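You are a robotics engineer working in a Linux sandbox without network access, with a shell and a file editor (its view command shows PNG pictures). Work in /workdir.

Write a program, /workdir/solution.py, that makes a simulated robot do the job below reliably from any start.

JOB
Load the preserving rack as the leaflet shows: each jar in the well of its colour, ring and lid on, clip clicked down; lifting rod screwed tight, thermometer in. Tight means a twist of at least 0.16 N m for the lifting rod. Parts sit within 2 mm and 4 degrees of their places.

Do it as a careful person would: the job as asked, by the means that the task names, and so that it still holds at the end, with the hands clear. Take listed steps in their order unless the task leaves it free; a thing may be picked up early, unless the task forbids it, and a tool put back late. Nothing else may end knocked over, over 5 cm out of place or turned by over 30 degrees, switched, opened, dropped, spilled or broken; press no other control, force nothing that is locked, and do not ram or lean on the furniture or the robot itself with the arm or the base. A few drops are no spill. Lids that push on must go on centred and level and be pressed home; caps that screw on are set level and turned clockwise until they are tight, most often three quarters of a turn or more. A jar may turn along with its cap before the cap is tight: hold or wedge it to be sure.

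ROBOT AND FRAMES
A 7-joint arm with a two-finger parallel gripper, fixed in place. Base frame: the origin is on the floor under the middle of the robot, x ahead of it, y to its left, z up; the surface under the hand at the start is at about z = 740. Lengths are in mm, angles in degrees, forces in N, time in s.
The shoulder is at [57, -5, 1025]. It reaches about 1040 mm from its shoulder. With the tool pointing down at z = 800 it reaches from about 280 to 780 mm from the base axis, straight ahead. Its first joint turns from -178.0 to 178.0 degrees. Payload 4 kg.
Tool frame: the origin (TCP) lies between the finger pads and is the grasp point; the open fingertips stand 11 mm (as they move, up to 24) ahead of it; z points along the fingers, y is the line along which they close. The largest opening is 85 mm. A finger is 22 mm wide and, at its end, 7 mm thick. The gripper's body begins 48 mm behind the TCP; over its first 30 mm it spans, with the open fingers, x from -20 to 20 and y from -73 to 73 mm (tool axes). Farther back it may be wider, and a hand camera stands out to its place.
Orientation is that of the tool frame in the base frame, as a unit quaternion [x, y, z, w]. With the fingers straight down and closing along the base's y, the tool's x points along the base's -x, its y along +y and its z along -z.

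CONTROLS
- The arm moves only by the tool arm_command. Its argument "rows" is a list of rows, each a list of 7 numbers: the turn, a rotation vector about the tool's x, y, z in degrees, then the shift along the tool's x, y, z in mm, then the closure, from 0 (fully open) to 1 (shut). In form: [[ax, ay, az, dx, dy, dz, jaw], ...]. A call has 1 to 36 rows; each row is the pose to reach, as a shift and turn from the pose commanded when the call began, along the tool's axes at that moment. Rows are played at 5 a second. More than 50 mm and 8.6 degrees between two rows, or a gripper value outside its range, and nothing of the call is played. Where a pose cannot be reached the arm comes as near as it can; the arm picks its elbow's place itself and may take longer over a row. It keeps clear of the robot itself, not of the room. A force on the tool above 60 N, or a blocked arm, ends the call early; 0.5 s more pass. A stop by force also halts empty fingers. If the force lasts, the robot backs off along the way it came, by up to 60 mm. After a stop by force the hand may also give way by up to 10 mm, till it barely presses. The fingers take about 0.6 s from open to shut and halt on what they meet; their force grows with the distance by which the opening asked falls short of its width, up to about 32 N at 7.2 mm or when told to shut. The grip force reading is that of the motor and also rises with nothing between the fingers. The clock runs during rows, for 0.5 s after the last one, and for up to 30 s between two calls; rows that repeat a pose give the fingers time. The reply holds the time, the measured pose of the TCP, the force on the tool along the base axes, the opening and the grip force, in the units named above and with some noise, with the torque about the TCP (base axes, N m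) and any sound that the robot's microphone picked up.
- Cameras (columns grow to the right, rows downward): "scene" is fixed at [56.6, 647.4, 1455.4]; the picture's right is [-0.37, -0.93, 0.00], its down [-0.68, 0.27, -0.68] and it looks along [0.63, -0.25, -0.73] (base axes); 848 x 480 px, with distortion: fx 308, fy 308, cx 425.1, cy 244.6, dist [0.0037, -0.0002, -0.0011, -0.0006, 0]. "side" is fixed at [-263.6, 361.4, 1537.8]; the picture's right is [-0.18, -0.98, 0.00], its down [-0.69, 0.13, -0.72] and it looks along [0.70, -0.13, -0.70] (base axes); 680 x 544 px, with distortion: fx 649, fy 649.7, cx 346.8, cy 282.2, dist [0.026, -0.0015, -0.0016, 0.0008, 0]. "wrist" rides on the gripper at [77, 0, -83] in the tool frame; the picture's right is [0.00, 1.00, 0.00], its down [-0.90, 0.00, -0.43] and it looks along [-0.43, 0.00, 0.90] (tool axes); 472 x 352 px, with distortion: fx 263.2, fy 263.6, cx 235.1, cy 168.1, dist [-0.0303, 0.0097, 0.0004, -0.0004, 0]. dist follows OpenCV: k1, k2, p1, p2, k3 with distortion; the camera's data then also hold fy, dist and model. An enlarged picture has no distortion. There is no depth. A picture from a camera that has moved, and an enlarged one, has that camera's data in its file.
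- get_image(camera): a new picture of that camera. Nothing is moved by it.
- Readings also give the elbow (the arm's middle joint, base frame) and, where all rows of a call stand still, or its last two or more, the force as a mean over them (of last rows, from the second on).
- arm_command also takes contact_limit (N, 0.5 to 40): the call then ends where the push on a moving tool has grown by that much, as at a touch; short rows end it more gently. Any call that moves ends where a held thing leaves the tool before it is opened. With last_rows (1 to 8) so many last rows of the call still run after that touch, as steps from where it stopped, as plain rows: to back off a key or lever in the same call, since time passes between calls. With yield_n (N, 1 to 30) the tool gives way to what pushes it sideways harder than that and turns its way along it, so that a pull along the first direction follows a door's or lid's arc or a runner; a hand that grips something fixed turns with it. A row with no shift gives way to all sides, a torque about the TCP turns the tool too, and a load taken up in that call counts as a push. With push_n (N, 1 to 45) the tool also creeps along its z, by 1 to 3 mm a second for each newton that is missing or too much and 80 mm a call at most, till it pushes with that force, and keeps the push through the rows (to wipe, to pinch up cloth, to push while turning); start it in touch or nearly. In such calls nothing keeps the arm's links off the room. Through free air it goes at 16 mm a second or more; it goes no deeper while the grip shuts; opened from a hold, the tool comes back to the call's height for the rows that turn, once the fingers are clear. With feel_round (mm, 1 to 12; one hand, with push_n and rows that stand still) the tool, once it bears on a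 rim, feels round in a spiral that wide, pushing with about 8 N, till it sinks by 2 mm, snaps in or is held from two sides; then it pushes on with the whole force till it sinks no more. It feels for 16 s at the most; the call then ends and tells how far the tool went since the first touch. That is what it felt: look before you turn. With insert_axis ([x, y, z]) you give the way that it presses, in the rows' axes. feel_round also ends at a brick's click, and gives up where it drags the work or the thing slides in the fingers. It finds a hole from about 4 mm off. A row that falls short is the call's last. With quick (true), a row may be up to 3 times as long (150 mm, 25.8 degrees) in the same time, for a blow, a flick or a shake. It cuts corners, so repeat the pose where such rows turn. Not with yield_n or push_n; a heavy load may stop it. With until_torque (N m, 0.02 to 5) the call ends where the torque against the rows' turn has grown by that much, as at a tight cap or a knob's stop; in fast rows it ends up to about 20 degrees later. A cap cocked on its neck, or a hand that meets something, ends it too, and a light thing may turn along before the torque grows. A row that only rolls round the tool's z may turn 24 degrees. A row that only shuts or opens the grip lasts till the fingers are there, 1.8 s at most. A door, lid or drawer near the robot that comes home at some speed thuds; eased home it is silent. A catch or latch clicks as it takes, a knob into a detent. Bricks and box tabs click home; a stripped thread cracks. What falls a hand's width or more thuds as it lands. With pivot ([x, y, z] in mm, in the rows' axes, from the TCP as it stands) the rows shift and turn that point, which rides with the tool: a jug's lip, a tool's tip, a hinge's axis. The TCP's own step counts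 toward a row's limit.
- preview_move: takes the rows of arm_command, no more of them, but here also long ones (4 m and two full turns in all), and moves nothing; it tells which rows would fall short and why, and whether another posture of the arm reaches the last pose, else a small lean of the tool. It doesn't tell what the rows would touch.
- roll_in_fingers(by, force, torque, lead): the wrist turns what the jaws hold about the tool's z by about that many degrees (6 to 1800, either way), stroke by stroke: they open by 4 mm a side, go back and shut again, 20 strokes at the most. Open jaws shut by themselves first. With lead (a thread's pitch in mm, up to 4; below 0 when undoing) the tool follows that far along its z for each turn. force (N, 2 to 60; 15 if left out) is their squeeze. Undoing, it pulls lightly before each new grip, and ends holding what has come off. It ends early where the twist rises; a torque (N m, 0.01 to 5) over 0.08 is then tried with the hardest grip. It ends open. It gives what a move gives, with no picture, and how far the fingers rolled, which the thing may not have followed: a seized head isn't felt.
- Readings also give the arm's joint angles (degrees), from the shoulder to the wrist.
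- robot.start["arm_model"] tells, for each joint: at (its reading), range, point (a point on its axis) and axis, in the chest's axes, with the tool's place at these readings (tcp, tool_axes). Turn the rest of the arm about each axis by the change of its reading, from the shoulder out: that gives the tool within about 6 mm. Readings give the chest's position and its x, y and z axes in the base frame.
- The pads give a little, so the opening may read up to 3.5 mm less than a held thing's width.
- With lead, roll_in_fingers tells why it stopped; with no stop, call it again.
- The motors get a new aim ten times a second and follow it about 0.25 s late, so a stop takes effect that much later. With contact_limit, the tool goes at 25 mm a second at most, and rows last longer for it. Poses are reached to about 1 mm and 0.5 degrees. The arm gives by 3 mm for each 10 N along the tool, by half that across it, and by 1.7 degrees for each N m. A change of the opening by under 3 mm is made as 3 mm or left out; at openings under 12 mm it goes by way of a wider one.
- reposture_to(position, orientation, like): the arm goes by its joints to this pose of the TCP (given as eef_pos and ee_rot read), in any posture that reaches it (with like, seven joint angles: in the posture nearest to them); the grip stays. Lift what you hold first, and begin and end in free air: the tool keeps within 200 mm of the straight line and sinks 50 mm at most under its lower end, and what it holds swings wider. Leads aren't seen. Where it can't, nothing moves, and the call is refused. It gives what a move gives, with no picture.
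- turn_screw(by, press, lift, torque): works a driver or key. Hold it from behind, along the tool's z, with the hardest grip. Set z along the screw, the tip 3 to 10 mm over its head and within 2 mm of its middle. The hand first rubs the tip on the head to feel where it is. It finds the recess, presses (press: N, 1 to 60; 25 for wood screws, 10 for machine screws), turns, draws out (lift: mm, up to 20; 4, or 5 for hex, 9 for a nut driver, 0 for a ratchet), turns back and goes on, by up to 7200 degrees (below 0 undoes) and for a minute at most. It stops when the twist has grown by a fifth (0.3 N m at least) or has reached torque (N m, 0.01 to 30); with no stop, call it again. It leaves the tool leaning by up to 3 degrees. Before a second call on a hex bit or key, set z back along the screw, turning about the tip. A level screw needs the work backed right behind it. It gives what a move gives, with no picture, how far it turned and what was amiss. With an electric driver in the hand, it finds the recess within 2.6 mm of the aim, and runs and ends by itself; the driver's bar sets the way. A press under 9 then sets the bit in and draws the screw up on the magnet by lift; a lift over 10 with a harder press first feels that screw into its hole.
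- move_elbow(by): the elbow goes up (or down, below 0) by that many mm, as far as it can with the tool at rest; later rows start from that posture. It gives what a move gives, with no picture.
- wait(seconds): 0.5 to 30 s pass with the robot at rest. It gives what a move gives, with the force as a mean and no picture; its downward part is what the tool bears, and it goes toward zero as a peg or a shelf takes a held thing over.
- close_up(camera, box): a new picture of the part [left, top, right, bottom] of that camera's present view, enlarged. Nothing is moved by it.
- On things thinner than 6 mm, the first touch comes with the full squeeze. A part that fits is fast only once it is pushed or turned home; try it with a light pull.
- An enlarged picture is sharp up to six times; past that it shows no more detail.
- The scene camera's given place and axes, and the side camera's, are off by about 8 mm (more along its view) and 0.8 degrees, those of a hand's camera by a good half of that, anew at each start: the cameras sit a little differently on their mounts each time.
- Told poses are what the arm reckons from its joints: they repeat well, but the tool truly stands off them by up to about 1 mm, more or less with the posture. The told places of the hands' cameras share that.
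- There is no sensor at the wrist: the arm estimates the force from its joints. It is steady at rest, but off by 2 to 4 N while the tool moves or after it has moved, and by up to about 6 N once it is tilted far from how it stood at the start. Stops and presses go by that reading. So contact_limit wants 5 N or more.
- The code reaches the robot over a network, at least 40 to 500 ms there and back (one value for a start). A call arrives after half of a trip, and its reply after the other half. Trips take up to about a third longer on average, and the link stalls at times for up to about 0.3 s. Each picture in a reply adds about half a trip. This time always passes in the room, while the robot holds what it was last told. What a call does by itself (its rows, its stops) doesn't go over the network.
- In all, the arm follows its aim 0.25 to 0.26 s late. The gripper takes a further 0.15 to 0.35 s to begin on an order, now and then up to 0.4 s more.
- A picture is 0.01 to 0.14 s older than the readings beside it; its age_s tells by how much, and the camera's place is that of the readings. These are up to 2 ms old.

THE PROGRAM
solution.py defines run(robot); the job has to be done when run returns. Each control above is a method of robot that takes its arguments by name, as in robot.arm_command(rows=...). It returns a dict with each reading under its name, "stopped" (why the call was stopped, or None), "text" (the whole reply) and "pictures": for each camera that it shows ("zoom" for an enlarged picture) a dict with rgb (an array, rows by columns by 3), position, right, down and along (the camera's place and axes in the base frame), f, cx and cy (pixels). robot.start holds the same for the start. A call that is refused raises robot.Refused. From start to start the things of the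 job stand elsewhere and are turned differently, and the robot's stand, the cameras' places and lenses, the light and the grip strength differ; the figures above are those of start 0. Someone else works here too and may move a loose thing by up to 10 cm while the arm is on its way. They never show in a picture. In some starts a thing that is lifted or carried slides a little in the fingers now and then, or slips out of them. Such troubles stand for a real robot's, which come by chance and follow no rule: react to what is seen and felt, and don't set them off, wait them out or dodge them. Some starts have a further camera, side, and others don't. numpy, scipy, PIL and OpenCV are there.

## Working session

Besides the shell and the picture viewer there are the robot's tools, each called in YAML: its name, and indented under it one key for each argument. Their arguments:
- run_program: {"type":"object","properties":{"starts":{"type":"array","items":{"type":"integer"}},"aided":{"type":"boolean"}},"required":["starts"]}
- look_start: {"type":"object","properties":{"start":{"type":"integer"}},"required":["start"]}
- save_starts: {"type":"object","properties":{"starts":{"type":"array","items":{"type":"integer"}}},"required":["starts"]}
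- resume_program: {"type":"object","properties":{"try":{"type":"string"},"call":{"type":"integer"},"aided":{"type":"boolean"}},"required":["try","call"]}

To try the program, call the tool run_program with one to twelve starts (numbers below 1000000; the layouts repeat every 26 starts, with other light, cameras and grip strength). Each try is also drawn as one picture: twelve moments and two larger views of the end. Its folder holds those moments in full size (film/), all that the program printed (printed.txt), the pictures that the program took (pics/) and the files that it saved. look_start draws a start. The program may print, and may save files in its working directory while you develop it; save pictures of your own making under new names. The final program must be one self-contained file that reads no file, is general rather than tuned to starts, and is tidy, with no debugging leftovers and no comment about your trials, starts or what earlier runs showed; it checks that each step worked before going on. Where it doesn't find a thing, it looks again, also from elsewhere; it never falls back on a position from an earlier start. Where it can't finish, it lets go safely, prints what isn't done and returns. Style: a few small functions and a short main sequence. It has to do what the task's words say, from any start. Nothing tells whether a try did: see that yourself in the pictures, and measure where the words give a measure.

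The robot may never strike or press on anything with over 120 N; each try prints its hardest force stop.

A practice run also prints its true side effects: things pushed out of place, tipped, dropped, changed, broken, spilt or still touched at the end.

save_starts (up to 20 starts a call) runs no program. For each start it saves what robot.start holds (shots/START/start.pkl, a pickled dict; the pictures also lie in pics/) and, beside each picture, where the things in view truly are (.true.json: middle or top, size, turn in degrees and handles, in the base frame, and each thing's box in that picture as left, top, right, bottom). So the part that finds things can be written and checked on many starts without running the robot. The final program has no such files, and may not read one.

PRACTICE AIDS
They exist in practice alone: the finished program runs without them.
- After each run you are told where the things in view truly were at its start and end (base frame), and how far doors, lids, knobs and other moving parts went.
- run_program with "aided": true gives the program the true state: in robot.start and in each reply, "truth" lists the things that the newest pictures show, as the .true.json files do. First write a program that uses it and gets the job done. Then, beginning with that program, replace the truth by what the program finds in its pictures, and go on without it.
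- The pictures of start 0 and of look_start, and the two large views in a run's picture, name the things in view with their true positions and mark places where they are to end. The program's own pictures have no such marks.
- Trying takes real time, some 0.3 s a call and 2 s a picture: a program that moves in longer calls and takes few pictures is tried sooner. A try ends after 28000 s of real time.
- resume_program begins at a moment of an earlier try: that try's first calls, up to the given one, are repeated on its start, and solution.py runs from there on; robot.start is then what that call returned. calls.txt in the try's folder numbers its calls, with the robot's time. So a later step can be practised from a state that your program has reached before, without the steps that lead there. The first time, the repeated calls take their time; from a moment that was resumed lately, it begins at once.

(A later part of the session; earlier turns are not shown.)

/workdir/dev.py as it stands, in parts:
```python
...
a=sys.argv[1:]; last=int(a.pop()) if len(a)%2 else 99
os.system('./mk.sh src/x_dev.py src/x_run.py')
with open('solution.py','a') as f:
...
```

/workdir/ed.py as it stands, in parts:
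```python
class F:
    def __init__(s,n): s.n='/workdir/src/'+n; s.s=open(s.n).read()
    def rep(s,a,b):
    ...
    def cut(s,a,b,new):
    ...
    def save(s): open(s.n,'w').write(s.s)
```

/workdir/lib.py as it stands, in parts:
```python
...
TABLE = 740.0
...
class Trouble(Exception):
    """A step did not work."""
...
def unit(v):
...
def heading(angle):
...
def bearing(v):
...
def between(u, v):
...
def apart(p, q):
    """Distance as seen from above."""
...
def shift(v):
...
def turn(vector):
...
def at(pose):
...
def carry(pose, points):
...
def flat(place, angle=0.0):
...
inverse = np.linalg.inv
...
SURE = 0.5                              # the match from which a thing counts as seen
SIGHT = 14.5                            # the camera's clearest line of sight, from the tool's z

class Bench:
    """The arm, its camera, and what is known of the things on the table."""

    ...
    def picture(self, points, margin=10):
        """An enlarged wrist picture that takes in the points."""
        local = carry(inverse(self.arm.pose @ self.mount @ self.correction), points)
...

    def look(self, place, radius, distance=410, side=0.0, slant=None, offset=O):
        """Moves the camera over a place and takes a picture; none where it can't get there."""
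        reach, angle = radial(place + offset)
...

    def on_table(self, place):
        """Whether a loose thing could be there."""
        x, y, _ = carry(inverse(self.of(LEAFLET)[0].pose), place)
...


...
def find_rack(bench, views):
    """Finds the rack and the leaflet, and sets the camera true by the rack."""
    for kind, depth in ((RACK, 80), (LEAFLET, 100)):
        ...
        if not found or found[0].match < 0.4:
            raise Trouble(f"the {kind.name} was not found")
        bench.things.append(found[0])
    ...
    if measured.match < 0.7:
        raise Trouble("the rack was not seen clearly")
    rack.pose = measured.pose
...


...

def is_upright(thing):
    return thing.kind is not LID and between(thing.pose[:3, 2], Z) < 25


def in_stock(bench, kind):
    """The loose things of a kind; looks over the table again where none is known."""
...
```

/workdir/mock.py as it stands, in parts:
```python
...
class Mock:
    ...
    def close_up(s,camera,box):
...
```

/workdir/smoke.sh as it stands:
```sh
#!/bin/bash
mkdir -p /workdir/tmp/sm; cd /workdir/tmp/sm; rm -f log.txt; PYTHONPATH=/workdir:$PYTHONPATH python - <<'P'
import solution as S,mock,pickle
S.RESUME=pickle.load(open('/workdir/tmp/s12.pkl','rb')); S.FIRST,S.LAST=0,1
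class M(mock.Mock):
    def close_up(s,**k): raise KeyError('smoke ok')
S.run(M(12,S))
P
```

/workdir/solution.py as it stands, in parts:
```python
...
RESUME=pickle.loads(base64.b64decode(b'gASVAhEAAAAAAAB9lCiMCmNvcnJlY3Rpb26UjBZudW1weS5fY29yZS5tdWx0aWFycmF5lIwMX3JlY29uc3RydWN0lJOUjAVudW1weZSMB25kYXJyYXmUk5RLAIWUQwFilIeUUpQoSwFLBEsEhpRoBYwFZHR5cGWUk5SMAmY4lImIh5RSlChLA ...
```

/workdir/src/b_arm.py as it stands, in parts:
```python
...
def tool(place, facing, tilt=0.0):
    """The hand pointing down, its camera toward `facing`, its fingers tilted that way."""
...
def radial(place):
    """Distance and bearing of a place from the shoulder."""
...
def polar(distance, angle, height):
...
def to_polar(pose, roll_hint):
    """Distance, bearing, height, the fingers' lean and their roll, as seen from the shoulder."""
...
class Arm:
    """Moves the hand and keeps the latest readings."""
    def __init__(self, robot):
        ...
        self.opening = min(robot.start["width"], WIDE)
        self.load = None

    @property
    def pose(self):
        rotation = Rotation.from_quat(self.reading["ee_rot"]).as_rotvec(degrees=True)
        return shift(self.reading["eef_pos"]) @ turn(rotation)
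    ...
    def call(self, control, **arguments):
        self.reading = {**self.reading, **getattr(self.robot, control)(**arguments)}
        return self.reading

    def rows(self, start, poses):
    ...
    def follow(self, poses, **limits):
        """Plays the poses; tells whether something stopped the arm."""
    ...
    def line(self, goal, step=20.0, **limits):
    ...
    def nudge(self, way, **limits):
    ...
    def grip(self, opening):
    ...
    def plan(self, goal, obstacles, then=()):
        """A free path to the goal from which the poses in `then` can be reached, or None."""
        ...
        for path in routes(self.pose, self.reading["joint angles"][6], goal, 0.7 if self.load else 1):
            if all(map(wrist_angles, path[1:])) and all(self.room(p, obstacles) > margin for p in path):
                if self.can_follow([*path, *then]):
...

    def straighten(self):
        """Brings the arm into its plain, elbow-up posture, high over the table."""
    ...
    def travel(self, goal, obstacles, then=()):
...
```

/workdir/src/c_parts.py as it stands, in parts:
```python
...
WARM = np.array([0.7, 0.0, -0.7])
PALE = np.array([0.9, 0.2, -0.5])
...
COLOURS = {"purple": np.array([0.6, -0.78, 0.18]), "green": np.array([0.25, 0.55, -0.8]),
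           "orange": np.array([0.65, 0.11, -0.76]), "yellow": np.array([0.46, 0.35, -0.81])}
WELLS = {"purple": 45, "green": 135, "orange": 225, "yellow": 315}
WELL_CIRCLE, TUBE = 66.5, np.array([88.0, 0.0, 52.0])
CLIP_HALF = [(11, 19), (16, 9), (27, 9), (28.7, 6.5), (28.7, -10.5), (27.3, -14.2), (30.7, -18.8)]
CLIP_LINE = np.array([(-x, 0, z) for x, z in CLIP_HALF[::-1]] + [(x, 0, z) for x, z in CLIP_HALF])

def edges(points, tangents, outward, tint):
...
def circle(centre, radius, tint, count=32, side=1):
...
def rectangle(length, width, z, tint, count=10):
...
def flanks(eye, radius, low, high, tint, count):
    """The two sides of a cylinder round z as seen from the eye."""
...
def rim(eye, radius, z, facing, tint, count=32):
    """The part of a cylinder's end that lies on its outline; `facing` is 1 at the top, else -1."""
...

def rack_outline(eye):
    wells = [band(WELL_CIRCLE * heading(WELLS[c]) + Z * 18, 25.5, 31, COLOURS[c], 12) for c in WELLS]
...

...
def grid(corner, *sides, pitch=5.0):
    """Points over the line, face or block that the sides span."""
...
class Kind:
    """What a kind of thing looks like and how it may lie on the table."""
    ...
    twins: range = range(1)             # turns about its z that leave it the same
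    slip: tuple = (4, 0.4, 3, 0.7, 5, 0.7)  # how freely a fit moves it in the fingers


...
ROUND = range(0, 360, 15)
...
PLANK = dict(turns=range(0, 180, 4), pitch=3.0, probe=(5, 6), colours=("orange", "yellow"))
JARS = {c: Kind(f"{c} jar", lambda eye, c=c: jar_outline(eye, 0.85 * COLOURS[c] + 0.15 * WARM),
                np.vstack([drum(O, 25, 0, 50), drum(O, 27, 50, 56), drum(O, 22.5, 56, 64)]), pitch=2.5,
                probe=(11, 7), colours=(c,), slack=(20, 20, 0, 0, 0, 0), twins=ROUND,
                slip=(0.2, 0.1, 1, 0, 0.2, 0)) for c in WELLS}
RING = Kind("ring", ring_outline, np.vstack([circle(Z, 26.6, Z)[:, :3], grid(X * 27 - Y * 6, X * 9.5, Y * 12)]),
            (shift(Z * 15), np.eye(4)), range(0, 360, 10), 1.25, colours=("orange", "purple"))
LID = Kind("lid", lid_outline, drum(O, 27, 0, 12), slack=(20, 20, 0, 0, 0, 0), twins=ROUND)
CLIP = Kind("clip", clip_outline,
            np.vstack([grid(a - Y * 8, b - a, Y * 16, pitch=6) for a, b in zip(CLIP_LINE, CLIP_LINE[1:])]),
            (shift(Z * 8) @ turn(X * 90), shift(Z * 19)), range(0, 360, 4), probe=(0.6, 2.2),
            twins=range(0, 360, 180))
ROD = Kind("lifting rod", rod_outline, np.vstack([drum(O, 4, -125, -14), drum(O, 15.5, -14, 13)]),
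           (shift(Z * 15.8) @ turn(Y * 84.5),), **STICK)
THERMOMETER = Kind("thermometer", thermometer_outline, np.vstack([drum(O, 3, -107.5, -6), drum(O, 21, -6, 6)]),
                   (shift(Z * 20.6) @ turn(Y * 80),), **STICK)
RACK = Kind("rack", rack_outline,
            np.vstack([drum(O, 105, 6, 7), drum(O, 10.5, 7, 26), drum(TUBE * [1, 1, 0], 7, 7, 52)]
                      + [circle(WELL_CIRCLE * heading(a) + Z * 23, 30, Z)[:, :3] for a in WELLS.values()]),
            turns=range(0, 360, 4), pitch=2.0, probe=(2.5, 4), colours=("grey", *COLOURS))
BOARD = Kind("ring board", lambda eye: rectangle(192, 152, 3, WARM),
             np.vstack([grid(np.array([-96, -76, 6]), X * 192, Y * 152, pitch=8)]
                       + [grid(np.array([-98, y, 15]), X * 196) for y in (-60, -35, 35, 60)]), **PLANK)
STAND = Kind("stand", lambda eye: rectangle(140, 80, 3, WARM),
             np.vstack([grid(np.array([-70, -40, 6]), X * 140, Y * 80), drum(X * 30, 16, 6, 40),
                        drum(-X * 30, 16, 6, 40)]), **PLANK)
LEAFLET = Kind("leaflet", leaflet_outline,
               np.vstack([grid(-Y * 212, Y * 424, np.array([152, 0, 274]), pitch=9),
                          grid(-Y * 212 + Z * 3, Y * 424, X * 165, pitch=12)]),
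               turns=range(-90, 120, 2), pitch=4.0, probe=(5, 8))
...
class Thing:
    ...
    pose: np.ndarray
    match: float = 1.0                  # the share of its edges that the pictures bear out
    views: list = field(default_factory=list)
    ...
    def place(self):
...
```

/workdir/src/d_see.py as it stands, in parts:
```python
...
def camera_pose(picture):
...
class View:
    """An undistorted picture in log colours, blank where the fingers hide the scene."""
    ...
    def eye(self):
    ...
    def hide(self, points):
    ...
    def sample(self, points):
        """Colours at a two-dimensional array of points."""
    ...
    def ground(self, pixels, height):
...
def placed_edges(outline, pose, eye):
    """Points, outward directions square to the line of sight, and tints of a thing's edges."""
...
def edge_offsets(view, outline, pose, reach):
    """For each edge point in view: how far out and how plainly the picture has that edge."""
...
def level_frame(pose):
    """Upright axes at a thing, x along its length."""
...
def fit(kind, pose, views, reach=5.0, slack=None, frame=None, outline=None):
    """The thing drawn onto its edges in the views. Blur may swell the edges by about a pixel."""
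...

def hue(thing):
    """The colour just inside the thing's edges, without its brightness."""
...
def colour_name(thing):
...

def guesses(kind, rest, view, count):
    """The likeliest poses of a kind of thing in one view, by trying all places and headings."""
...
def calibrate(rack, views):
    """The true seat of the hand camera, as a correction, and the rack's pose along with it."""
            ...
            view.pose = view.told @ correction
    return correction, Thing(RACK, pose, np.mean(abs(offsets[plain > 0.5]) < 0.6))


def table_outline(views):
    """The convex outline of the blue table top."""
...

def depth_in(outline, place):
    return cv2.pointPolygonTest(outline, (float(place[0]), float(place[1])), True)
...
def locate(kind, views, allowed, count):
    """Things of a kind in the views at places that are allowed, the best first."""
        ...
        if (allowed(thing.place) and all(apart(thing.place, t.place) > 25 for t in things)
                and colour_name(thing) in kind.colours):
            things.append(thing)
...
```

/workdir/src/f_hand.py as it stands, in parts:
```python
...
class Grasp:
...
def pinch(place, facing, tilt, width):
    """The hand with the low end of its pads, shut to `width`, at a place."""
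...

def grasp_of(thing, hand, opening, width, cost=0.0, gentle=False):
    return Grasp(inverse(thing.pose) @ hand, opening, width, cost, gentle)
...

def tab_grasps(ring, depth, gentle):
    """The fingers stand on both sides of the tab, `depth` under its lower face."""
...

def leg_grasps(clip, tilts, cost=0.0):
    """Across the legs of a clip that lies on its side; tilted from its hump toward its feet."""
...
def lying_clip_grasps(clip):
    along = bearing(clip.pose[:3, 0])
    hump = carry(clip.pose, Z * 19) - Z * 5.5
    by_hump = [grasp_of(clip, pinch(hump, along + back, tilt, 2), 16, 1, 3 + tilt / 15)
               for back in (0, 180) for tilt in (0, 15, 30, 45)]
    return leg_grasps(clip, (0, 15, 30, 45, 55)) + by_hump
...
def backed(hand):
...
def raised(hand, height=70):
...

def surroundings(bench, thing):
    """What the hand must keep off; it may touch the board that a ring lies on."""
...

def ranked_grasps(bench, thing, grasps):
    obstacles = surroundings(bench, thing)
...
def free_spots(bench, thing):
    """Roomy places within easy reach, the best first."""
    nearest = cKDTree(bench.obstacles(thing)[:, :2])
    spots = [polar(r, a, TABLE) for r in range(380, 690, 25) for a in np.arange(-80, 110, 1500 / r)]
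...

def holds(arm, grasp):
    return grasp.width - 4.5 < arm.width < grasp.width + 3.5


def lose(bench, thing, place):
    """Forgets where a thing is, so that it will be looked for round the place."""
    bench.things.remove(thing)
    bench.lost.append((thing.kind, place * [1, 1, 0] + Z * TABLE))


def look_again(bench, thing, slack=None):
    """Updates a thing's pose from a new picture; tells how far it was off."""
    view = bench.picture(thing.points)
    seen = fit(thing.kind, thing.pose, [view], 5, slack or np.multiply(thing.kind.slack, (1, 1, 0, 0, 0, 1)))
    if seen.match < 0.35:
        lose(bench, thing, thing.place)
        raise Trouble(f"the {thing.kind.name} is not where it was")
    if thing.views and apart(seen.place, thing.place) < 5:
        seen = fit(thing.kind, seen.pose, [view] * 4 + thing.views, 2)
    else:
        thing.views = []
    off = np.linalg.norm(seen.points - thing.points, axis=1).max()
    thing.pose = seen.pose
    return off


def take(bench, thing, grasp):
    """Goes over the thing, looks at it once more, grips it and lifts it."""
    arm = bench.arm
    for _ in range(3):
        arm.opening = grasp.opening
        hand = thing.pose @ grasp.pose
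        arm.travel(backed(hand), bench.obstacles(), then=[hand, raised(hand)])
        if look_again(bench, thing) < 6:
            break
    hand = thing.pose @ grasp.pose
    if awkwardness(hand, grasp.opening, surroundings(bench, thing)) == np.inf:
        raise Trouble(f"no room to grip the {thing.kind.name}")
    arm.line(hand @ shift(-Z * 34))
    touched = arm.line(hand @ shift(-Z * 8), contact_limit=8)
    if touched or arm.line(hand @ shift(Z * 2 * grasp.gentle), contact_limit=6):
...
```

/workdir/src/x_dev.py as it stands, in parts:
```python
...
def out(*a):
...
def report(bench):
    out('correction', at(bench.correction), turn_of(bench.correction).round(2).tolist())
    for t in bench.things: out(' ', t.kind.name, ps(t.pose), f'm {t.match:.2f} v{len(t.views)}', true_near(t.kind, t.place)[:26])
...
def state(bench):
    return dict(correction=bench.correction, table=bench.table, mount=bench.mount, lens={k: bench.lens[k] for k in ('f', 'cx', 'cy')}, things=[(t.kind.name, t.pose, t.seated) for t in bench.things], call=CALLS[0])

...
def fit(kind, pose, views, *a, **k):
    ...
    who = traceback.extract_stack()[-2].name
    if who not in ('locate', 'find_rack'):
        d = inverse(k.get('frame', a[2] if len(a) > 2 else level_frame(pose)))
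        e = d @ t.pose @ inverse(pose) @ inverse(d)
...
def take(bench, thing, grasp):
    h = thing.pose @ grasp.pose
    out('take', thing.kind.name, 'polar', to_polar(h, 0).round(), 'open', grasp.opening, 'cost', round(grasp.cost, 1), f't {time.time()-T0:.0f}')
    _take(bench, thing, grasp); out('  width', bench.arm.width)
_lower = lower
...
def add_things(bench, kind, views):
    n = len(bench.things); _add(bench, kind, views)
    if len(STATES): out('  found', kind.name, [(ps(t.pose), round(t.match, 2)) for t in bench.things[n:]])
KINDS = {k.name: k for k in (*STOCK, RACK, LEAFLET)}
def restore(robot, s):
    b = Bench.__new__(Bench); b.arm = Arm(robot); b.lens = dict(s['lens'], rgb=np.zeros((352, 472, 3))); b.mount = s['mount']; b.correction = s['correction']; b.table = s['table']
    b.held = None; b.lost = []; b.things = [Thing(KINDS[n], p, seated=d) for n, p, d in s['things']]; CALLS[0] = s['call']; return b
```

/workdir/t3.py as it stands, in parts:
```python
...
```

```bash
cd /workdir && cp -r src src_v25 && cat ed.py && python - <<'P'
from ed import F
f=F('src/b_arm.py')
f.rep('''        self.load = None

    @property
    def pose''','''        self.load = None
        self.snaps = 0

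    @property
    def pose''')
f.rep('''        self.reading = {**self.reading, **getattr(self.robot, control)(**arguments)}
''','''        self.reading = {**self.reading, **getattr(self.robot, control)(**arguments)}
        self.snaps += "snap" in self.reading["text"]
''')
f.rep('all(map(wrist_angles, path[1:]))','all(map(wrist_angles, path[3:]))')

f=F('src/c_parts.py')
f.rep('''WELLS = {"purple"''','''BLUE = np.array([-0.18, 0.0, 0.18])
WELLS = {"purple"''')
f.rep('''WELL_CIRCLE, TUBE = 66.5, np.array([88.0, 0.0, 52.0])
''','''WELL_CIRCLE, TUBE = 66.5, np.array([88.0, 0.0, 52.0])
RAIL_END = 95.0
''')
f.rep('''    slip: tuple = (4, 0.4, 3, 0.7, 5, 0.7)  # how freely a fit moves it in the fingers
''','''    sure: float = 0.5                   # the match from which it counts as found
''')
f.rep('''twins=ROUND,
                slip=(0.2, 0.1, 1, 0, 0.2, 0)) for c in WELLS}''','''twins=ROUND, sure=0.35)
        for c in WELLS}''')
f.cut('BOARD = Kind(','STAND = Kind(','''BOARD = Kind("ring board", lambda eye: rectangle(192, 152, 3, WARM),
             np.vstack([grid(np.array([-96, -76, 6]), X * 192, Y * 152, pitch=7)]
                       + [grid(np.array([-RAIL_END, y - 2.75, 15]), X * 2 * RAIL_END, Y * 5.5, pitch=6)
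                          for y in (-55, -30, 30, 55)]), **PLANK)
''')
f.rep('''def rack_outline(eye):''','''def tip_outline(radius, length):
    """The lower part of a stick."""
    return lambda eye: np.vstack([flanks(eye, radius, 8 - length, 60 - length, PALE, 14),
                                  rim(eye, radius - 1.2, -length, -1, 1.1 * PALE, 12)])


def rack_outline(eye):''')

f=F('src/d_see.py')
f.cut('def hue(thing):','def guesses(','''def colour_names(thing):
    """The names that fit the colour just inside the thing's upper edges."""
    samples = [np.full(3, np.nan)]
    for view in thing.views:
        points, normals, _ = placed_edges(thing.kind.outline, thing.pose, view.eye)
        inside = (points - thing.kind.probe[0] * normals)[points[:, 2] > np.median(points[:, 2]) - 3]
        samples += [c - c.mean() for c in view.sample(inside[None])[0]]
    hue = np.nanmedian(samples, 0) if np.isfinite(samples).any() else O
    nearest = min(COLOURS, key=lambda c: between(hue, COLOURS[c]))
    return {name for name, fits in (("grey", np.linalg.norm(hue) < 0.26),
                                    (nearest, hue @ COLOURS[nearest] > 0.15)) if fits}


''')
f.rep('and colour_name(thing) in kind.colours','and colour_names(thing) & set(kind.colours)')
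f.rep('np.mean(abs(offsets[plain > 0.5]) < 0.6))','np.mean(plain * (abs(offsets) < 1)))')
f.cut('def table_outline(views):','def depth_in(','''def colour_cast(views):
    """How the colour of the table, the bluest thing in the views, differs from its plain blue."""
    colours = np.vstack([view.colours[::8, ::8].reshape(-1, 3) for view in views])
    table = np.median(colours[colours @ WARM < np.nanpercentile(colours @ WARM, 35)], 0)
    return table - table.mean() - BLUE


def table_outline(views, known=()):
    """The convex outline of the blue table top, as far as it is known and seen."""
    points = list(known)
    for view in views:
        blue = cv2.erode(np.uint8(view.colours @ WARM < -0.14), np.ones((7, 7)))
        points.append(view.ground(np.argwhere(blue[::4, ::4])[:, ::-1] * 4, TABLE)[:, :2])
    return cv2.convexHull(np.float32(np.vstack(points)))


''')
P
cat > src/e_bench.py <<'P'


# ---------------------------------------------------------------- the workplace

STOCK = {**dict.fromkeys([BOARD, STAND, *JARS.values(), ROD, THERMOMETER], 1), RING: 4, LID: 4, CLIP: 4}
SIGHT = 14.5                            # the camera's clearest line of sight, from the tool's z


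class Bench:
    """The arm, its camera, and what is known of the things on the table."""

    def __init__(self, robot):
        self.arm = Arm(robot)
        self.lens = robot.start["pictures"]["wrist"]
        self.mount = inverse(self.arm.pose) @ camera_pose(self.lens)
        self.correction, self.cast = np.eye(4), O
        self.table, self.things = None, []
        self.held = None                # the thing in the fingers, and the grasp
        self.sweeps = 0
        self.surveyed = self.rack_known = False

    def of(self, kind):
        return [t for t in self.things if t.kind is kind]

    def loose(self, kind):
        return [t for t in self.of(kind) if not t.seated]

    @property
    def rack(self):
        return self.of(RACK)[0].pose

    def on_rack(self, things):
        return [t for t in things if t.kind in STOCK and apart(t.place, at(self.rack)) < 100]

    def on_table(self, place):
        """Whether a loose thing could be there."""
        x, y, _ = carry(inverse(self.of(LEAFLET)[0].pose), place)
        return (depth_in(self.table, place) > 0 and apart(place, at(self.rack)) > 100
                and not (x > 0 and abs(y) < 205))

    def obstacles(self, *but):
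        return np.vstack([np.empty((0, 3))] + [t.points for t in self.things if t not in but])

    def picture(self, points, margin=10):
        """An enlarged wrist picture that takes in the points."""
        local = carry(inverse(self.arm.pose @ self.mount @ self.correction), points)
        pixels = local[:, :2] / local[:, 2:].clip(30) * self.lens["f"] + [self.lens["cx"], self.lens["cy"]]
        size = np.array(self.lens["rgb"].shape[1::-1])
        margin = margin * self.lens["f"] / local[:, 2].clip(30).mean()
        low = (pixels.min(0) - margin).clip(0, size - 60)
        high = (pixels.max(0) + margin).clip(low + 60, size)
        reply = self.arm.robot.close_up(camera="wrist", box=[int(v) for v in (*low, *high)])
        view = View(reply["pictures"]["zoom"], self.arm.pose, self.arm.width, self.correction)
        view.colours -= self.cast
        return view

    def look(self, place, radius, distance=410, side=0.0, slant=None, offset=O):
        """Moves the camera over a place and takes a picture; none where it can't get there."""
        reach, angle = radial(place + offset)
        slant = np.clip((reach - 620) / 14, 0, 35) if slant is None else slant
        pose = tool(O, angle + side, slant + SIGHT)
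        sight = heading(angle + side) * np.sin(np.radians(slant)) - Z * np.cos(np.radians(slant))
        goal = shift(place + offset - distance * sight - at(pose @ self.mount)) @ pose
        path = self.arm.plan(goal, self.obstacles())
        if path is None or self.arm.follow(path):
            return []
        return [self.picture(circle(place, radius, Z)[:, :3], 0)]


def find_table(bench):
    angles = sorted(range(-60, 101, 40), reverse=bool(radial(at(bench.arm.pose))[1] > 20))
    views = [v for a in angles for v in bench.look(polar(660, a, TABLE), 600, 455, slant=20)]
    if not views:
        raise Trouble("the table was not seen")
    bench.cast = colour_cast(views)
    for view in views:
        view.colours -= bench.cast
    bench.table = table_outline(views)


def sweep(bench):
    """Close views that cover the table within the arm's reach, from other places each time."""
    views, stagger = [], bench.sweeps * 0.38 % 1
    bench.sweeps += 1
    for i, reach in enumerate(np.array([330, 510, 690, 860]) + 60 * stagger):
        step = np.degrees(200 / reach)
        for angle in np.arange(step * stagger - 90, 120, step)[::(-1) ** i]:
            if depth_in(bench.table, polar(reach, angle, TABLE)) > 10:
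                views += bench.look(polar(reach, angle, TABLE), 175)
    bench.table = table_outline(views, bench.table)
    return views


def find_fixture(bench, kind, views, depth):
    """The one thing of a kind that stands at least `depth` from the table's edge."""
    found = bench.of(kind) + locate(kind, views, lambda p: depth_in(bench.table, p) > depth, 1)
    if not found:
        raise Trouble(f"the {kind.name} was not found")
    return max(found, key=lambda thing: thing.match)


def find_rack(bench, views):
    """Finds the rack and the leaflet, and sets the camera true by the rack."""
    rack, leaflet = find_fixture(bench, RACK, views, 80), find_fixture(bench, LEAFLET, views, 100)
    load = [thing for thing in bench.things if thing.seated]
    bench.things = [t for t in bench.things if t.kind is not LEAFLET] + [leaflet]
    middle, across = rack.place + Z * 10, heading(radial(rack.place)[1] + 90)
    close = [v for s in (-150, 150) for v in bench.look(middle, 110, 330, offset=across * s)]
    for distance, side, slant in ((300, 90, 10), (230, 120, -SIGHT), (230, 0, -SIGHT), (230, -120, -SIGHT),
                                  (300, -90, 10)):
        close += bench.look(middle, 110, distance, side, slant)
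    for view, thing in itertools.product(close, load):
        view.hide(carry(rack.pose @ inverse(bench.rack), thing.points))
    correction, rack = calibrate(rack, close)
    if rack.match < 0.4:
        raise Trouble("the rack was not seen clearly")
    for thing in load:
        thing.pose = rack.pose @ inverse(bench.rack) @ thing.pose
    for view in views:
        view.pose = view.told @ correction
    leaflet.pose = fit(LEAFLET, leaflet.pose, views, 10).pose
    bench.things = [t for t in bench.things if t.kind is not RACK] + [rack]
    bench.correction, bench.rack_known = correction, True


def check_rack(bench):
    """Sees by its holes whether the rack still stands where it did."""
    view = bench.picture(bench.of(RACK)[0].points, 0)
    for thing in bench.on_rack(bench.things):
        view.hide(thing.points)
    view.hide(carry(bench.arm.pose, bench.arm.load.points))
    plain = edge_offsets(view, rack_marks, bench.rack, 1.5)[3]
    if len(plain) > 40 and plain.mean() < 0.2:
        bench.of(RACK)[0].match, bench.rack_known = 0.3, False
        raise Trouble("the rack has moved")


def add_things(bench, kind, views):
    """Adds what the views show of a kind's missing things; tells whether all are known then."""
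    def is_new(place):
        return bench.on_table(place) and all(apart(place, t.place) > 25 for t in bench.of(kind))

    missing = STOCK[kind] - len(bench.of(kind))
    if missing:
        bench.things += [t for t in locate(kind, views, is_new, missing) if t.match > kind.sure][:missing]
    return len(bench.of(kind)) == STOCK[kind]


def survey(bench):
    """Finds the table and the rack where they are not known, and all that is not yet on the rack."""
    bench.arm.straighten()
    if bench.table is None:
        find_table(bench)
    views = sweep(bench)
    if not bench.rack_known:
        find_rack(bench, views)
    bench.things = bench.of(RACK) + bench.of(LEAFLET) + bench.on_rack(bench.things)
    for again in range(3):
        views = sweep(bench) if again else views
        for view in views:
            view.hide(bench.of(LEAFLET)[0].points)
        if all([add_things(bench, kind, views) for kind in STOCK]):
            break
    bench.surveyed = True
P
python - <<'P'
import sys; sys.path.insert(0,'/workdir')
from ed import F
f=F('/workdir/src/f_hand.py')
f.cut('def tab_grasps(','def leg_grasps(','''def tab_grasps(ring):
    """The fingers reach down past both sides of the tab, or else pinch it with their very tips."""
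    return [Grasp(shift([39, 0, -depth]) @ turn([lean, tilt, 0]) @ pinch(O, 180, 0, 12), 19, 11,
                  cost + (abs(lean) + abs(tilt)) / 2, depth == 0)
            for depth, cost in ((7, 0), (0, 9)) for lean in (0, -3, 3) for tilt in (0, -3, 3)]


def push_grasps(ring):
    """The open fingers stand behind the ring, outside of its rails."""
    return [Grasp(shift([-33, 0, -4]) @ turn([lean, tilt, 0]) @ pinch(O, 180, 0, 39), 39, 39,
                  (abs(lean) + abs(tilt)) / 4) for lean in (0, -3, 3, -6, 6) for tilt in (0, -6, 6)]


''')
f.rep('''    along = bearing(clip.pose[:3, 0])
    return [grasp_of(clip, pinch(carry(clip.pose, Z * 11), along + back, tilt, 16), 32, 16, abs(tilt) / 8)
            for back in (0, 180) for tilt in (0, 10, 20, 30)]
''','''    along = bearing(clip.pose[:3, 0])
    return [grasp_of(clip, pinch(carry(clip.pose, Z * 11), along + back, tilt, 16), 32, 16, abs(tilt) / 8)
            for back in (0, 180) for tilt in (0, 10, 20, 30) if is_upright(clip)]
''')
f.rep('''def grasp_of(''','''def is_upright(thing):
    return between(thing.pose[:3, 2], Z) < 25


def grasp_of(''')
f.cut('def surroundings(','def ranked_grasps(','')
s=open(f.p).read() if hasattr(f,'p') else None
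P
cat ed.py
```

```text
class F:
    def __init__(s,n): s.n='/workdir/src/'+n; s.s=open(s.n).read()
    def rep(s,a,b):
        assert s.s.count(a)==1,(s.s.count(a),a); s.s=s.s.replace(a,b); s.save(); return s
    def cut(s,a,b,new):
        i=s.s.index(a); j=s.s.index(b,i+1) if b else len(s.s); s.s=s.s[:i]+new+s.s[j:]; s.save(); return s
    def save(s): open(s.n,'w').write(s.s)
class F:
    def __init__(s,n): s.n='/workdir/src/'+n; s.s=open(s.n).read()
    def rep(s,a,b):
        assert s.s.count(a)==1,(s.s.count(a),a); s.s=s.s.replace(a,b); s.save(); return s
    def cut(s,a,b,new):
        i=s.s.index(a); j=s.s.index(b,i+1) if b else len(s.s); s.s=s.s[:i]+new+s.s[j:]; s.save(); return s
    def save(s): open(s.n,'w').write(s.s)Traceback (most recent call last):
  File "<stdin>", line 2, in <module>
  File "/workdir/ed.py", line 2, in __init__
    def __init__(s,n): s.n='/workdir/src/'+n; s.s=open(s.n).read()
                                                  ~~~~^^^^^
FileNotFoundError: [Errno 2] No such file or directory: '/workdir/src/src/b_arm.py'
Traceback (most recent call last):
  File "<stdin>", line 3, in <module>
  File "/workdir/ed.py", line 2, in __init__
    def __init__(s,n): s.n='/workdir/src/'+n; s.s=open(s.n).read()
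                                                  ~~~~^^^^^
FileNotFoundError: [Errno 2] No such file or directory: '/workdir/src//workdir/src/f_hand.py'
```

```bash
cd /workdir && sed -i "s#s.n='/workdir/src/'+n#s.n='/workdir/src/'+n.split('/')[-1]#" ed.py && python - <<'P'
from ed import F
f=F('src/b_arm.py')
f.rep('''        self.load = None

    @property
    def pose''','''        self.load = None
        self.snaps = 0

    @property
    def pose''')
f.rep('''        self.reading = {**self.reading, **getattr(self.robot, control)(**arguments)}
''','''        self.reading = {**self.reading, **getattr(self.robot, control)(**arguments)}
        self.snaps += "snap" in self.reading["text"]
''')
f.rep('all(map(wrist_angles, path[1:]))','all(map(wrist_angles, path[3:]))')

f=F('src/c_parts.py')
f.rep('''WELLS = {"purple"''','''BLUE = np.array([-0.18, 0.0, 0.18])
WELLS = {"purple"''')
f.rep('''WELL_CIRCLE, TUBE = 66.5, np.array([88.0, 0.0, 52.0])
''','''WELL_CIRCLE, TUBE = 66.5, np.array([88.0, 0.0, 52.0])
RAIL_END = 95.0
''')
f.rep('''    slip: tuple = (4, 0.4, 3, 0.7, 5, 0.7)  # how freely a fit moves it in the fingers
''','''    sure: float = 0.5                   # the match from which it counts as found
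''')
f.rep('''twins=ROUND,
                slip=(0.2, 0.1, 1, 0, 0.2, 0)) for c in WELLS}''','''twins=ROUND, sure=0.35)
        for c in WELLS}''')
f.cut('BOARD = Kind(','STAND = Kind(','''BOARD = Kind("ring board", lambda eye: rectangle(192, 152, 3, WARM),
             np.vstack([grid(np.array([-96, -76, 6]), X * 192, Y * 152, pitch=7)]
                       + [grid(np.array([-RAIL_END, y - 2.75, 15]), X * 2 * RAIL_END, Y * 5.5, pitch=6)
                          for y in (-55, -30, 30, 55)]), **PLANK)
''')
f.rep('''def rack_outline(eye):''','''def tip_outline(radius, length):
    """The lower part of a stick."""
    return lambda eye: np.vstack([flanks(eye, radius, 8 - length, 60 - length, PALE, 14),
                                  rim(eye, radius - 1.2, -length, -1, 1.1 * PALE, 12)])


def rack_outline(eye):''')

f=F('src/d_see.py')
f.cut('def hue(thing):','def guesses(','''def colour_names(thing):
    """The names that fit the colour just inside the thing's upper edges."""
    samples = [np.full(3, np.nan)]
    for view in thing.views:
        points, normals, _ = placed_edges(thing.kind.outline, thing.pose, view.eye)
        inside = (points - thing.kind.probe[0] * normals)[points[:, 2] > np.median(points[:, 2]) - 3]
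        samples += [c - c.mean() for c in view.sample(inside[None])[0]]
    hue = np.nanmedian(samples, 0) if np.isfinite(samples).any() else O
    nearest = min(COLOURS, key=lambda c: between(hue, COLOURS[c]))
    return {name for name, fits in (("grey", np.linalg.norm(hue) < 0.26),
                                    (nearest, hue @ COLOURS[nearest] > 0.15)) if fits}


''')
f.rep('and colour_name(thing) in kind.colours','and colour_names(thing) & set(kind.colours)')
f.rep('np.mean(abs(offsets[plain > 0.5]) < 0.6))','np.mean(plain * (abs(offsets) < 1)))')
f.cut('def table_outline(views):','def depth_in(','''def colour_cast(views):
    """How the colour of the table, the bluest thing in the views, differs from its plain blue."""
    colours = np.vstack([view.colours[::8, ::8].reshape(-1, 3) for view in views])
    table = np.median(colours[colours @ WARM < np.nanpercentile(colours @ WARM, 35)], 0)
    return table - table.mean() - BLUE


def table_outline(views, known=None):
    """The convex outline of the blue table top, as far as it is known and seen."""
    points = [] if known is None else [known[:, 0]]
    for view in views:
        blue = cv2.erode(np.uint8(view.colours @ WARM < -0.14), np.ones((7, 7)))
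        points.append(view.ground(np.argwhere(blue[::4, ::4])[:, ::-1] * 4, TABLE)[:, :2])
    return cv2.convexHull(np.float32(np.vstack(points)))


''')
f=F('f_hand.py')
f.cut('def tab_grasps(','def leg_grasps(','''def tab_grasps(ring):
    """The fingers reach down past both sides of the tab, or else pinch it with their very tips."""
    return [Grasp(shift([39, 0, -depth]) @ turn([lean, tilt, 0]) @ pinch(O, 180, 0, 12), 19, 11,
                  cost + (abs(lean) + abs(tilt)) / 2, depth == 0)
            for depth, cost in ((7, 0), (0, 9)) for lean in (0, -3, 3) for tilt in (0, -3, 3)]


def push_grasps(ring):
    """The open fingers stand behind the ring, outside of its rails."""
    return [Grasp(shift([-33, 0, -4]) @ turn([lean, tilt, 0]) @ pinch(O, 180, 0, 39), 39, 39,
                  (abs(lean) + abs(tilt)) / 4) for lean in (0, -3, 3, -6, 6) for tilt in (0, -6, 6)]


''')
f.rep('''            for back in (0, 180) for tilt in (0, 10, 20, 30)]
''','''            for back in (0, 180) for tilt in (0, 10, 20, 30) if is_upright(clip)]
''')
f.rep('''def grasp_of(''','''def is_upright(thing):
    return between(thing.pose[:3, 2], Z) < 25


def grasp_of(''')
f.cut('def surroundings(','def ranked_grasps(','')
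f.s=f.s.replace('surroundings(bench, thing)','bench.obstacles(thing)'); f.save()
f.cut('def holds(arm',None,'''def holds(arm, grasp):
    return grasp.width - 4.5 < arm.width < grasp.width + 3.5


def look_again(bench, thing, slack=None):
    """Updates a thing's pose from a new picture; tells how far it was off."""
    view = bench.picture(thing.points)
    seen = fit(thing.kind, thing.pose, [view], 5, slack or np.multiply(thing.kind.slack, (1, 1, 0, 0, 0, 1)))
    if seen.match < 0.7 * thing.kind.sure:
        bench.things.remove(thing)
        raise Trouble(f"the {thing.kind.name} is not where it should be")
    if thing.views and apart(seen.place, thing.place) < 5:
        seen = fit(thing.kind, seen.pose, [view] * 4 + thing.views, 2)
    else:
        thing.views = []
    off = np.linalg.norm(seen.points - thing.points, axis=1).max()
    thing.pose = seen.pose
    return off


def approach(bench, thing, grasp):
    """Goes over the thing, looks at it once more and lowers the open fingers; tells the hand's aim."""
    arm = bench.arm
    for _ in range(3):
        arm.opening = grasp.opening
        hand = thing.pose @ grasp.pose
        arm.travel(backed(hand), bench.obstacles(), then=[hand, raised(hand)])
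        if look_again(bench, thing) < 6:
            break
    hand = thing.pose @ grasp.pose
    if awkwardness(hand, grasp.opening, bench.obstacles(thing)) == np.inf:
        raise Trouble(f"no room for the hand at the {thing.kind.name}")
    arm.line(hand @ shift(-Z * 34))
    touched = arm.line(hand @ shift(-Z * 8), contact_limit=8)
    if touched or arm.line(hand @ shift(Z * 2 * grasp.gentle), contact_limit=6):
        if np.linalg.norm(at(arm.pose) - at(hand)) > 3.5:
            raise Trouble(f"the hand met something at the {thing.kind.name}")
    return hand


def take(bench, thing, grasp):
    arm, hand = bench.arm, approach(bench, thing, grasp)
    arm.grip(9.5 if grasp.gentle else 0)
    if not holds(arm, grasp):
        arm.grip(grasp.opening)
        raise Trouble(f"the fingers missed the {thing.kind.name}")
    sideways = Y * at(inverse(arm.pose) @ hand)[1]
    arm.load = Thing(thing.kind, inverse(arm.pose @ shift(sideways)) @ thing.pose)
    bench.held = thing, grasp
    if arm.line(raised(arm.pose), 10):
        raise Trouble(f"the {thing.kind.name} did not come up")


def regauge(bench, reach, slack, outline=None):
    """Measures how the thing sits in the fingers now; tells whether it was seen there."""
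    arm = bench.arm
    expected = Thing(arm.load.kind, arm.pose @ arm.load.pose)
    view = bench.picture(expected.points, 2 * reach)
    seen = fit(expected.kind, expected.pose, [view], reach, slack, arm.pose @ shift(Z * 15), outline)
    if seen.match > 0.45:
        arm.load.pose = inverse(arm.pose) @ seen.pose
    return seen.match > 0.45


def bring(bench, targets, height=45):
    """Carries the thing over one of the targets and tells which."""
    arm, (thing, grasp) = bench.arm, bench.held
    for _, target in ranked_targets(bench, thing, grasp, targets, arm.reading["joint angles"][6])[:6]:
        hand = target @ inverse(arm.load.pose)
        path = arm.plan(raised(hand, height), bench.obstacles(thing), then=[hand])
        if path:
            if arm.follow(path) or not holds(arm, grasp):
                raise Trouble(f"the {thing.kind.name} did not arrive")
            return target
    raise Trouble(f"no way to bring the {thing.kind.name} to its place")


def lower(bench, target, entry=3.0):
    """Lowers the thing till it bears on something; tells how much too high it is then."""
    arm = bench.arm
    hand = target @ inverse(arm.load.pose)
    arm.line(raised(hand, entry + 12), 10)
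    if not arm.line(raised(hand, entry + 2), contact_limit=7):
        arm.line(raised(hand, -6), contact_limit=6)
    return arm.pose[2, 3] - hand[2, 3]


def feel_in(bench, target, depth):
    """Lowers the thing `depth` into its hole; where it bears on the rim, tries a little to each side."""
    arm, (thing, grasp) = bench.arm, bench.held
    across = bearing(arm.pose[:3, 1])
    for distance, angle in [(0, 0), *itertools.product((2.2, 4.4), (90, -90, 0, 180))]:
        if lower(bench, shift(distance * heading(across + angle)) @ target, depth) < depth / 2:
            if holds(arm, grasp):
                return
            break
        arm.nudge(Z * 6)
    raise Trouble(f"the {thing.kind.name} does not go in")


def let_go(bench, pose=None):
    """Opens the fingers and draws the hand back."""
    arm, (thing, grasp) = bench.arm, bench.held
    thing.pose, thing.views = arm.pose @ arm.load.pose if pose is None else pose, []
    arm.load = bench.held = None
    arm.grip(grasp.opening)
    arm.line(backed(arm.pose), 15)


def settled(bench, target):
    """The target, moved level to where the held thing is."""
    return shift((at(bench.arm.pose @ bench.arm.load.pose) - at(target)) * [1, 1, 0]) @ target


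def set_down(bench, targets, tolerance=6):
    target = bring(bench, targets)
    if lower(bench, target) > tolerance:
        raise Trouble("the place to set it down is not free")
    let_go(bench, settled(bench, target))


def is_covered(bench, thing):
    """Whether a stick lies on or over the thing."""
    for stick in bench.loose(ROD) + bench.loose(THERMOMETER):
        if stick is not thing:
            distance, nearest = cKDTree(thing.points[:, :2]).query(stick.points[:, :2])
            under = thing.points[nearest[distance < 5], 2].max(initial=0)
            if (stick.points[distance < 5, 2] > under).any():
                return True
    return False


def handiest(bench, things, grasps_of, targets_of):
    """The thing that is easiest to move, with its grasp and its targets; or None."""
    best = np.inf, None
    for thing in sorted(things, key=lambda t: radial(t.place)[0]):
        if best[0] > 3 and not is_covered(bench, thing):
            targets = targets_of(thing)
            cost, grasp = best_grasp(bench, thing, grasps_of(thing), targets)
            if cost < best[0]:
                best = cost, (thing, grasp, targets)
    return best[1]


def move_one(bench, things, grasps_of, rest, next_grasps):
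    """Sets one of the things on free table, ready for its next grasp; tells whether it could."""
    choice = handiest(bench, things, grasps_of, lambda t: free_poses(bench, t, rest, next_grasps))
    if choice:
        take(bench, *choice[:2])
        set_down(bench, choice[2])
    return bool(choice)
''')
P
cat > src/g_job.py <<'P'


# ---------------------------------------------------------------- getting hold of the parts

def lay_aside(bench, things):
    kind = things[0].kind
    first, then = {CLIP: (lying_clip_grasps, turning_clip_grasps), LID: (lid_grasps, lid_grasps)}.get(
        kind, (stick_grasps, head_grasps))
    return move_one(bench, things, first, kind.rests[0], then)


def make_room(bench, things):
    """Moves away what lies nearest to things that can't be taken."""
    others = [t for kind in (ROD, THERMOMETER, LID, CLIP) for t in bench.loose(kind)
              if t not in things and (kind is LID or not is_upright(t))]
    gaps = {t: min(cKDTree(t.points).query(thing.points)[0].min() for thing in things) for t in others}
    if not any(gaps[t] < 90 and lay_aside(bench, [t]) for t in sorted(others, key=gaps.get)):
        raise Trouble(f"no {things[0].kind.name} can be taken")


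def slide_ring(bench, rings):
    """Pushes the foremost ring along its rails till its tab stands out past their ends."""
    if not bench.of(BOARD):
        return False
    arm, board = bench.arm, bench.of(BOARD)[0].pose

    def stroke(ring):
        way = board[:3, 0] * np.sign(board[:3, 0] @ ring.pose[:3, 0])
        return way * (RAIL_END - 22.5 - (ring.place - at(board)) @ way)

    foremost = min(rings, key=lambda ring: np.linalg.norm(stroke(ring)))
    choice = handiest(bench, [foremost], push_grasps, lambda ring: [shift(stroke(ring)) @ ring.pose])
    if choice:
        ring, grasp, _ = choice
        hand, way = approach(bench, ring, grasp), stroke(ring)
        arm.line(shift(way + 4 * unit(way)) @ hand, 8)
        arm.nudge(-3 * unit(way))
        arm.line(backed(arm.pose))
        ring.pose, ring.views = shift(way) @ ring.pose, []
    return bool(choice)


def stand_clip_up(bench, clips):
    """Turns a clip from its side onto its feet; lays it handier first where that is needed."""
    lying = [clip for clip in clips if not is_upright(clip)]
    return lying and (move_one(bench, lying, turning_clip_grasps, CLIP.rests[1], hump_grasps)
                      or lay_aside(bench, lying))


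def fetch(bench, kind, grasps_of, target, prepare=None):
    """Takes a thing in a grasp that can deliver it, first of all one that lies astray on the rack."""
    for _ in range(6):
        things = bench.on_rack(bench.loose(kind)) or bench.loose(kind)
        if not things:
            raise Trouble(f"no {kind.name} was found")
        choice = handiest(bench, things, grasps_of, lambda thing: [target])
        if choice:
            take(bench, *choice[:2])
            return choice[0]
        if not (prepare and prepare(bench, things)):
            make_room(bench, things)
    raise Trouble(f"no {kind.name} can be taken")


def deliver(bench, target, height=45):
    """Carries the thing over its place on the rack and tells the pose to lower it to."""
    target = bring(bench, [target], height)
    check_rack(bench)
    return target


# ---------------------------------------------------------------- the steps of the job

def confirm(bench, thing, target, slack):
    """Looks at a thing that was let go and marks it as seated if it is."""
    look_again(bench, thing, slack)
    tilt, high = between(thing.pose[:3, 2], Z), thing.place[2] - target[2, 3]
    if apart(thing.place, at(target)) > 3.5 or tilt > 5 or abs(high) > 4.5:
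        raise Trouble(f"the {thing.kind.name} does not sit right")
    thing.seated = True


def in_well(bench, colour, height, angle=0.0):
    return bench.rack @ flat(WELL_CIRCLE * heading(WELLS[colour]) + Z * (7 + height), angle)


def seat_jar(bench, colour):
    jar = fetch(bench, JARS[colour], jar_grasps, in_well(bench, colour, 0))
    target = deliver(bench, in_well(bench, colour, 0))
    feel_in(bench, target, 16)
    let_go(bench, target)
    jar.seated = True
    bench.picture(jar.points)


def seat_ring(bench, colour):
    arm, target = bench.arm, in_well(bench, colour, 56, 0 if colour in ("purple", "yellow") else 180)
    ring = fetch(bench, RING, tab_grasps, target, slide_ring)
    deliver(bench, target)
    if not regauge(bench, 5, (4, 0.4, 3, 0.7, 5, 0.7)):
        raise Trouble("the ring is not in the fingers")
    for height in (22, 11, 0.8):
        arm.line(raised(target @ inverse(arm.load.pose), height), 5)
    let_go(bench)
    confirm(bench, ring, target, (3, 3, 2, 3, 3, 5))


def seat_lid(bench, colour):
    lid = fetch(bench, LID, lid_grasps, in_well(bench, colour, 58))
    target = deliver(bench, in_well(bench, colour, 58))
    if lower(bench, target, 6) > 2.5:
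        raise Trouble("the lid does not go on")
    bench.arm.nudge(-Z * 4)
    bench.arm.nudge(Z * 3)
    let_go(bench, settled(bench, target))
    confirm(bench, lid, target, (3, 3, 0, 0, 0, 0))


def press_down(arm, place, snaps):
    """Presses straight down in steps till one more snap is heard, or the force grows too high."""
    free = arm.reading["force"][2]
    for _ in range(12):
        if arm.snaps == snaps and arm.reading["force"][2] - free < 34:
            arm.nudge((place - at(arm.pose)) * [0.7, 0.7, 0] - Z * 3.5)
    arm.nudge(Z * max(arm.reading["force"][2] - 3, 0) * 0.55)


def seat_clip(bench, colour):
    clip = fetch(bench, CLIP, hump_grasps, in_well(bench, colour, 63, 90), stand_clip_up)
    target = deliver(bench, in_well(bench, colour, 63, 90), 55)
    arm, snaps = bench.arm, bench.arm.snaps
    if lower(bench, target, 26) > 4:
        raise Trouble("the clip does not go over the lid")
    press_down(arm, at(target @ inverse(arm.load.pose)), snaps)
    if arm.snaps == snaps:
        raise Trouble("the clip did not click")
    let_go(bench, target)
    clip.seated = True
    bench.picture(clip.points)


def insert_stick(bench, kind, mouth, depth):
    """Takes a stick by its head, turns it upright, measures its tip over bare table, and inserts it."""
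    length = -kind.body[:, 2].min()
    target = bench.rack @ shift(mouth + Z * (length - depth))
    stick = fetch(bench, kind, head_grasps, target, lay_aside)
    spots = sorted(free_spots(bench, stick)[:6], key=lambda spot: apart(spot, at(target)))
    bring(bench, [shift(spot + Z * (length + 10)) for spot in spots], 10)
    regauge(bench, 9, (1, 0.3, 1, 0.5, 5, 0.5), tip_outline(3.7 if kind is ROD else 2.75, length))
    target = deliver(bench, target, depth + 20)
    feel_in(bench, target, depth)
    bench.arm.nudge(-Z * 3)
    let_go(bench, target)
    return stick


def screw_tight(bench, rod):
    arm, hand = bench.arm, tool(rod.place + Z * 6, radial(rod.place)[1])
    arm.opening = 50
    arm.travel(backed(hand), bench.obstacles())
    bench.picture(rod.points)
    arm.line(raised(hand, 25))
    arm.line(hand, contact_limit=8)
    tight = any("rose to the torque" in arm.call("roll_in_fingers", by=720, force=15, torque=0.25, lead=1.5)["text"]
                for _ in range(6))
    arm.grip(50)
    arm.line(backed(arm.pose))
    if not tight:
        raise Trouble("the rod did not come tight")


def seat_rod(bench):
    standing = [rod for rod in bench.loose(ROD) if is_upright(rod)]
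    rod = standing[0] if standing else insert_stick(bench, ROD, Z * 26, 5)
    screw_tight(bench, rod)
    rod.seated = True


def seat_thermometer(bench):
    thermometer = insert_stick(bench, THERMOMETER, TUBE, 45)
    thermometer.seated = True
    bench.picture(thermometer.points)


def steps():
    """The steps in the leaflet's order."""
    closing, others = (seat_ring, seat_lid, seat_clip), ("green", "purple", "yellow")
    return ([(seat_jar, colour) for colour in WELLS] + [(step, "orange") for step in closing]
            + [(step, colour) for step in closing for colour in others] + [(seat_rod,), (seat_thermometer,)])


# ---------------------------------------------------------------- the main sequence

def empty_hand(bench):
    """Draws the hand up and puts back what it still holds."""
    arm = bench.arm
    if bench.held and not holds(arm, bench.held[1]):
        bench.things.remove(bench.held[0])
        arm.load = bench.held = None
    arm.nudge(Z * np.clip(TABLE + 170 - arm.pose[2, 3], 0, 70), step=10)
    if bench.held:
        set_down(bench, [bench.held[0].pose], tolerance=20)


def withdraw(bench):
    empty_hand(bench)
    bench.arm.straighten()


def prepare(bench):
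    """After any trouble, and at first: frees the hand and looks over the table."""
    if not bench.surveyed:
        empty_hand(bench)
        survey(bench)


def attempt(bench, step, *details):
    """Does a step, with new tries after any trouble; tells whether it got done."""
    for _ in range(6):
        try:
            prepare(bench)
            step(bench, *details)
            return True
        except (Trouble, bench.arm.robot.Refused) as trouble:
            print(f"{step.__name__}: {trouble}")
            bench.surveyed = False
    return False
P
cat > src/x_run.py <<'P'
def run(robot):
    bench = restore(Spy(robot), RESUME) if RESUME else Bench(Spy(robot))
    try:
        if not RESUME:
            if not attempt(bench, report): raise Trouble('no survey')
        for i, (step, *a) in list(enumerate(steps()))[FIRST:LAST]:
            STATES[i] = state(bench); out('STEP', i, step.__name__, *a)
            if not attempt(bench, step, *a): raise Trouble('gave up')
        STATES[i + 1] = state(bench)
        if LAST > 17: withdraw(bench)
    except Trouble as e: print('TROUBLE', e)
    except Exception as e: print('CRASH', repr(e)[:150]); out(traceback.format_exc())
    finally:
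        dump(bench); pickle.dump(STATES, open('states.pkl', 'wb')); out('real', time.time() - T0)
P
python - <<'P'
import sys; sys.path.insert(0,'/workdir')
from ed import F
f=F('x_dev.py')
f.rep("return dict(correction=bench.correction,","return dict(cast=bench.cast, correction=bench.correction,")
f.rep("b.held = None; b.lost = [];","b.held = None; b.cast = s.get('cast', O); b.sweeps = 1; b.surveyed = b.rack_known = True;")
f.rep('''    n = len(bench.things); _add(bench, kind, views)
    if len(STATES): out('  found', kind.name, [(ps(t.pose), round(t.match, 2)) for t in bench.things[n:]])
''','''    n = len(bench.things); ok = _add(bench, kind, views)
    if len(STATES) or not ok: out('  found', kind.name, ok, [(at(t.pose).round().tolist(), round(float(t.match), 2)) for t in bench.things[n:]])
    return ok
_offsets = edge_offsets
def edge_offsets(view, outline, pose, reach):
    r = _offsets(view, outline, pose, reach)
    if outline is rack_marks and reach == 1.5: out(f'  rackcheck #{view.n} n {len(r[3])} plain {r[3].mean() if len(r[3]) else 0:.2f}')
    return r
_approach = approach
def approach(bench, thing, grasp):
    h = thing.pose @ grasp.pose
    out('approach', thing.kind.name, 'polar', to_polar(h, 0).round(), 'open', grasp.opening, 'cost', round(grasp.cost, 1), f't {time.time()-T0:.0f}')
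    return _approach(bench, thing, grasp)
''')
f.rep('''    h = thing.pose @ grasp.pose
    out('take', thing.kind.name, 'polar', to_polar(h, 0).round(), 'open', grasp.opening, 'cost', round(grasp.cost, 1), f't {time.time()-T0:.0f}')
''','')
f.rep("out('correction',","out('cast', bench.cast.round(2).tolist(), 'correction',")
f.rep("if who not in ('locate', 'find_rack'):","if who not in ('locate', 'find_rack') and views:")
f.rep("d = inverse(k.get('frame', a[2] if len(a) > 2 else level_frame(pose)))","d = inverse(a[2] if len(a) > 2 else level_frame(pose))")
P
python dev.py; ./smoke.sh; cat t4.py | head -3; cat t3.py | tail -5
```

```text
[3] CRASH KeyError('smoke ok')
"dry run of the planning with a mock robot"
import sys,pickle,time,os,mock,numpy as np, solution as S
def dry(s,n=12,verbose=True):
sub=lambda n:[v for v,z in zip(V,L) if z['name']==n]
b=S.Bench(mock.Mock(12,S)); b.table=table_outline(sub('wide')+sub('tile')); cal=iter(sub('cal')); b.look=lambda *a,**k:[v for v in [next(cal,None)] if v]
views=sub('tile'); S.find_rack(b,views)
for k in S.STOCK: S.add_things(b,k,views)
pickle.dump(S.state(b),open('tmp/s12.pkl','wb'))
```

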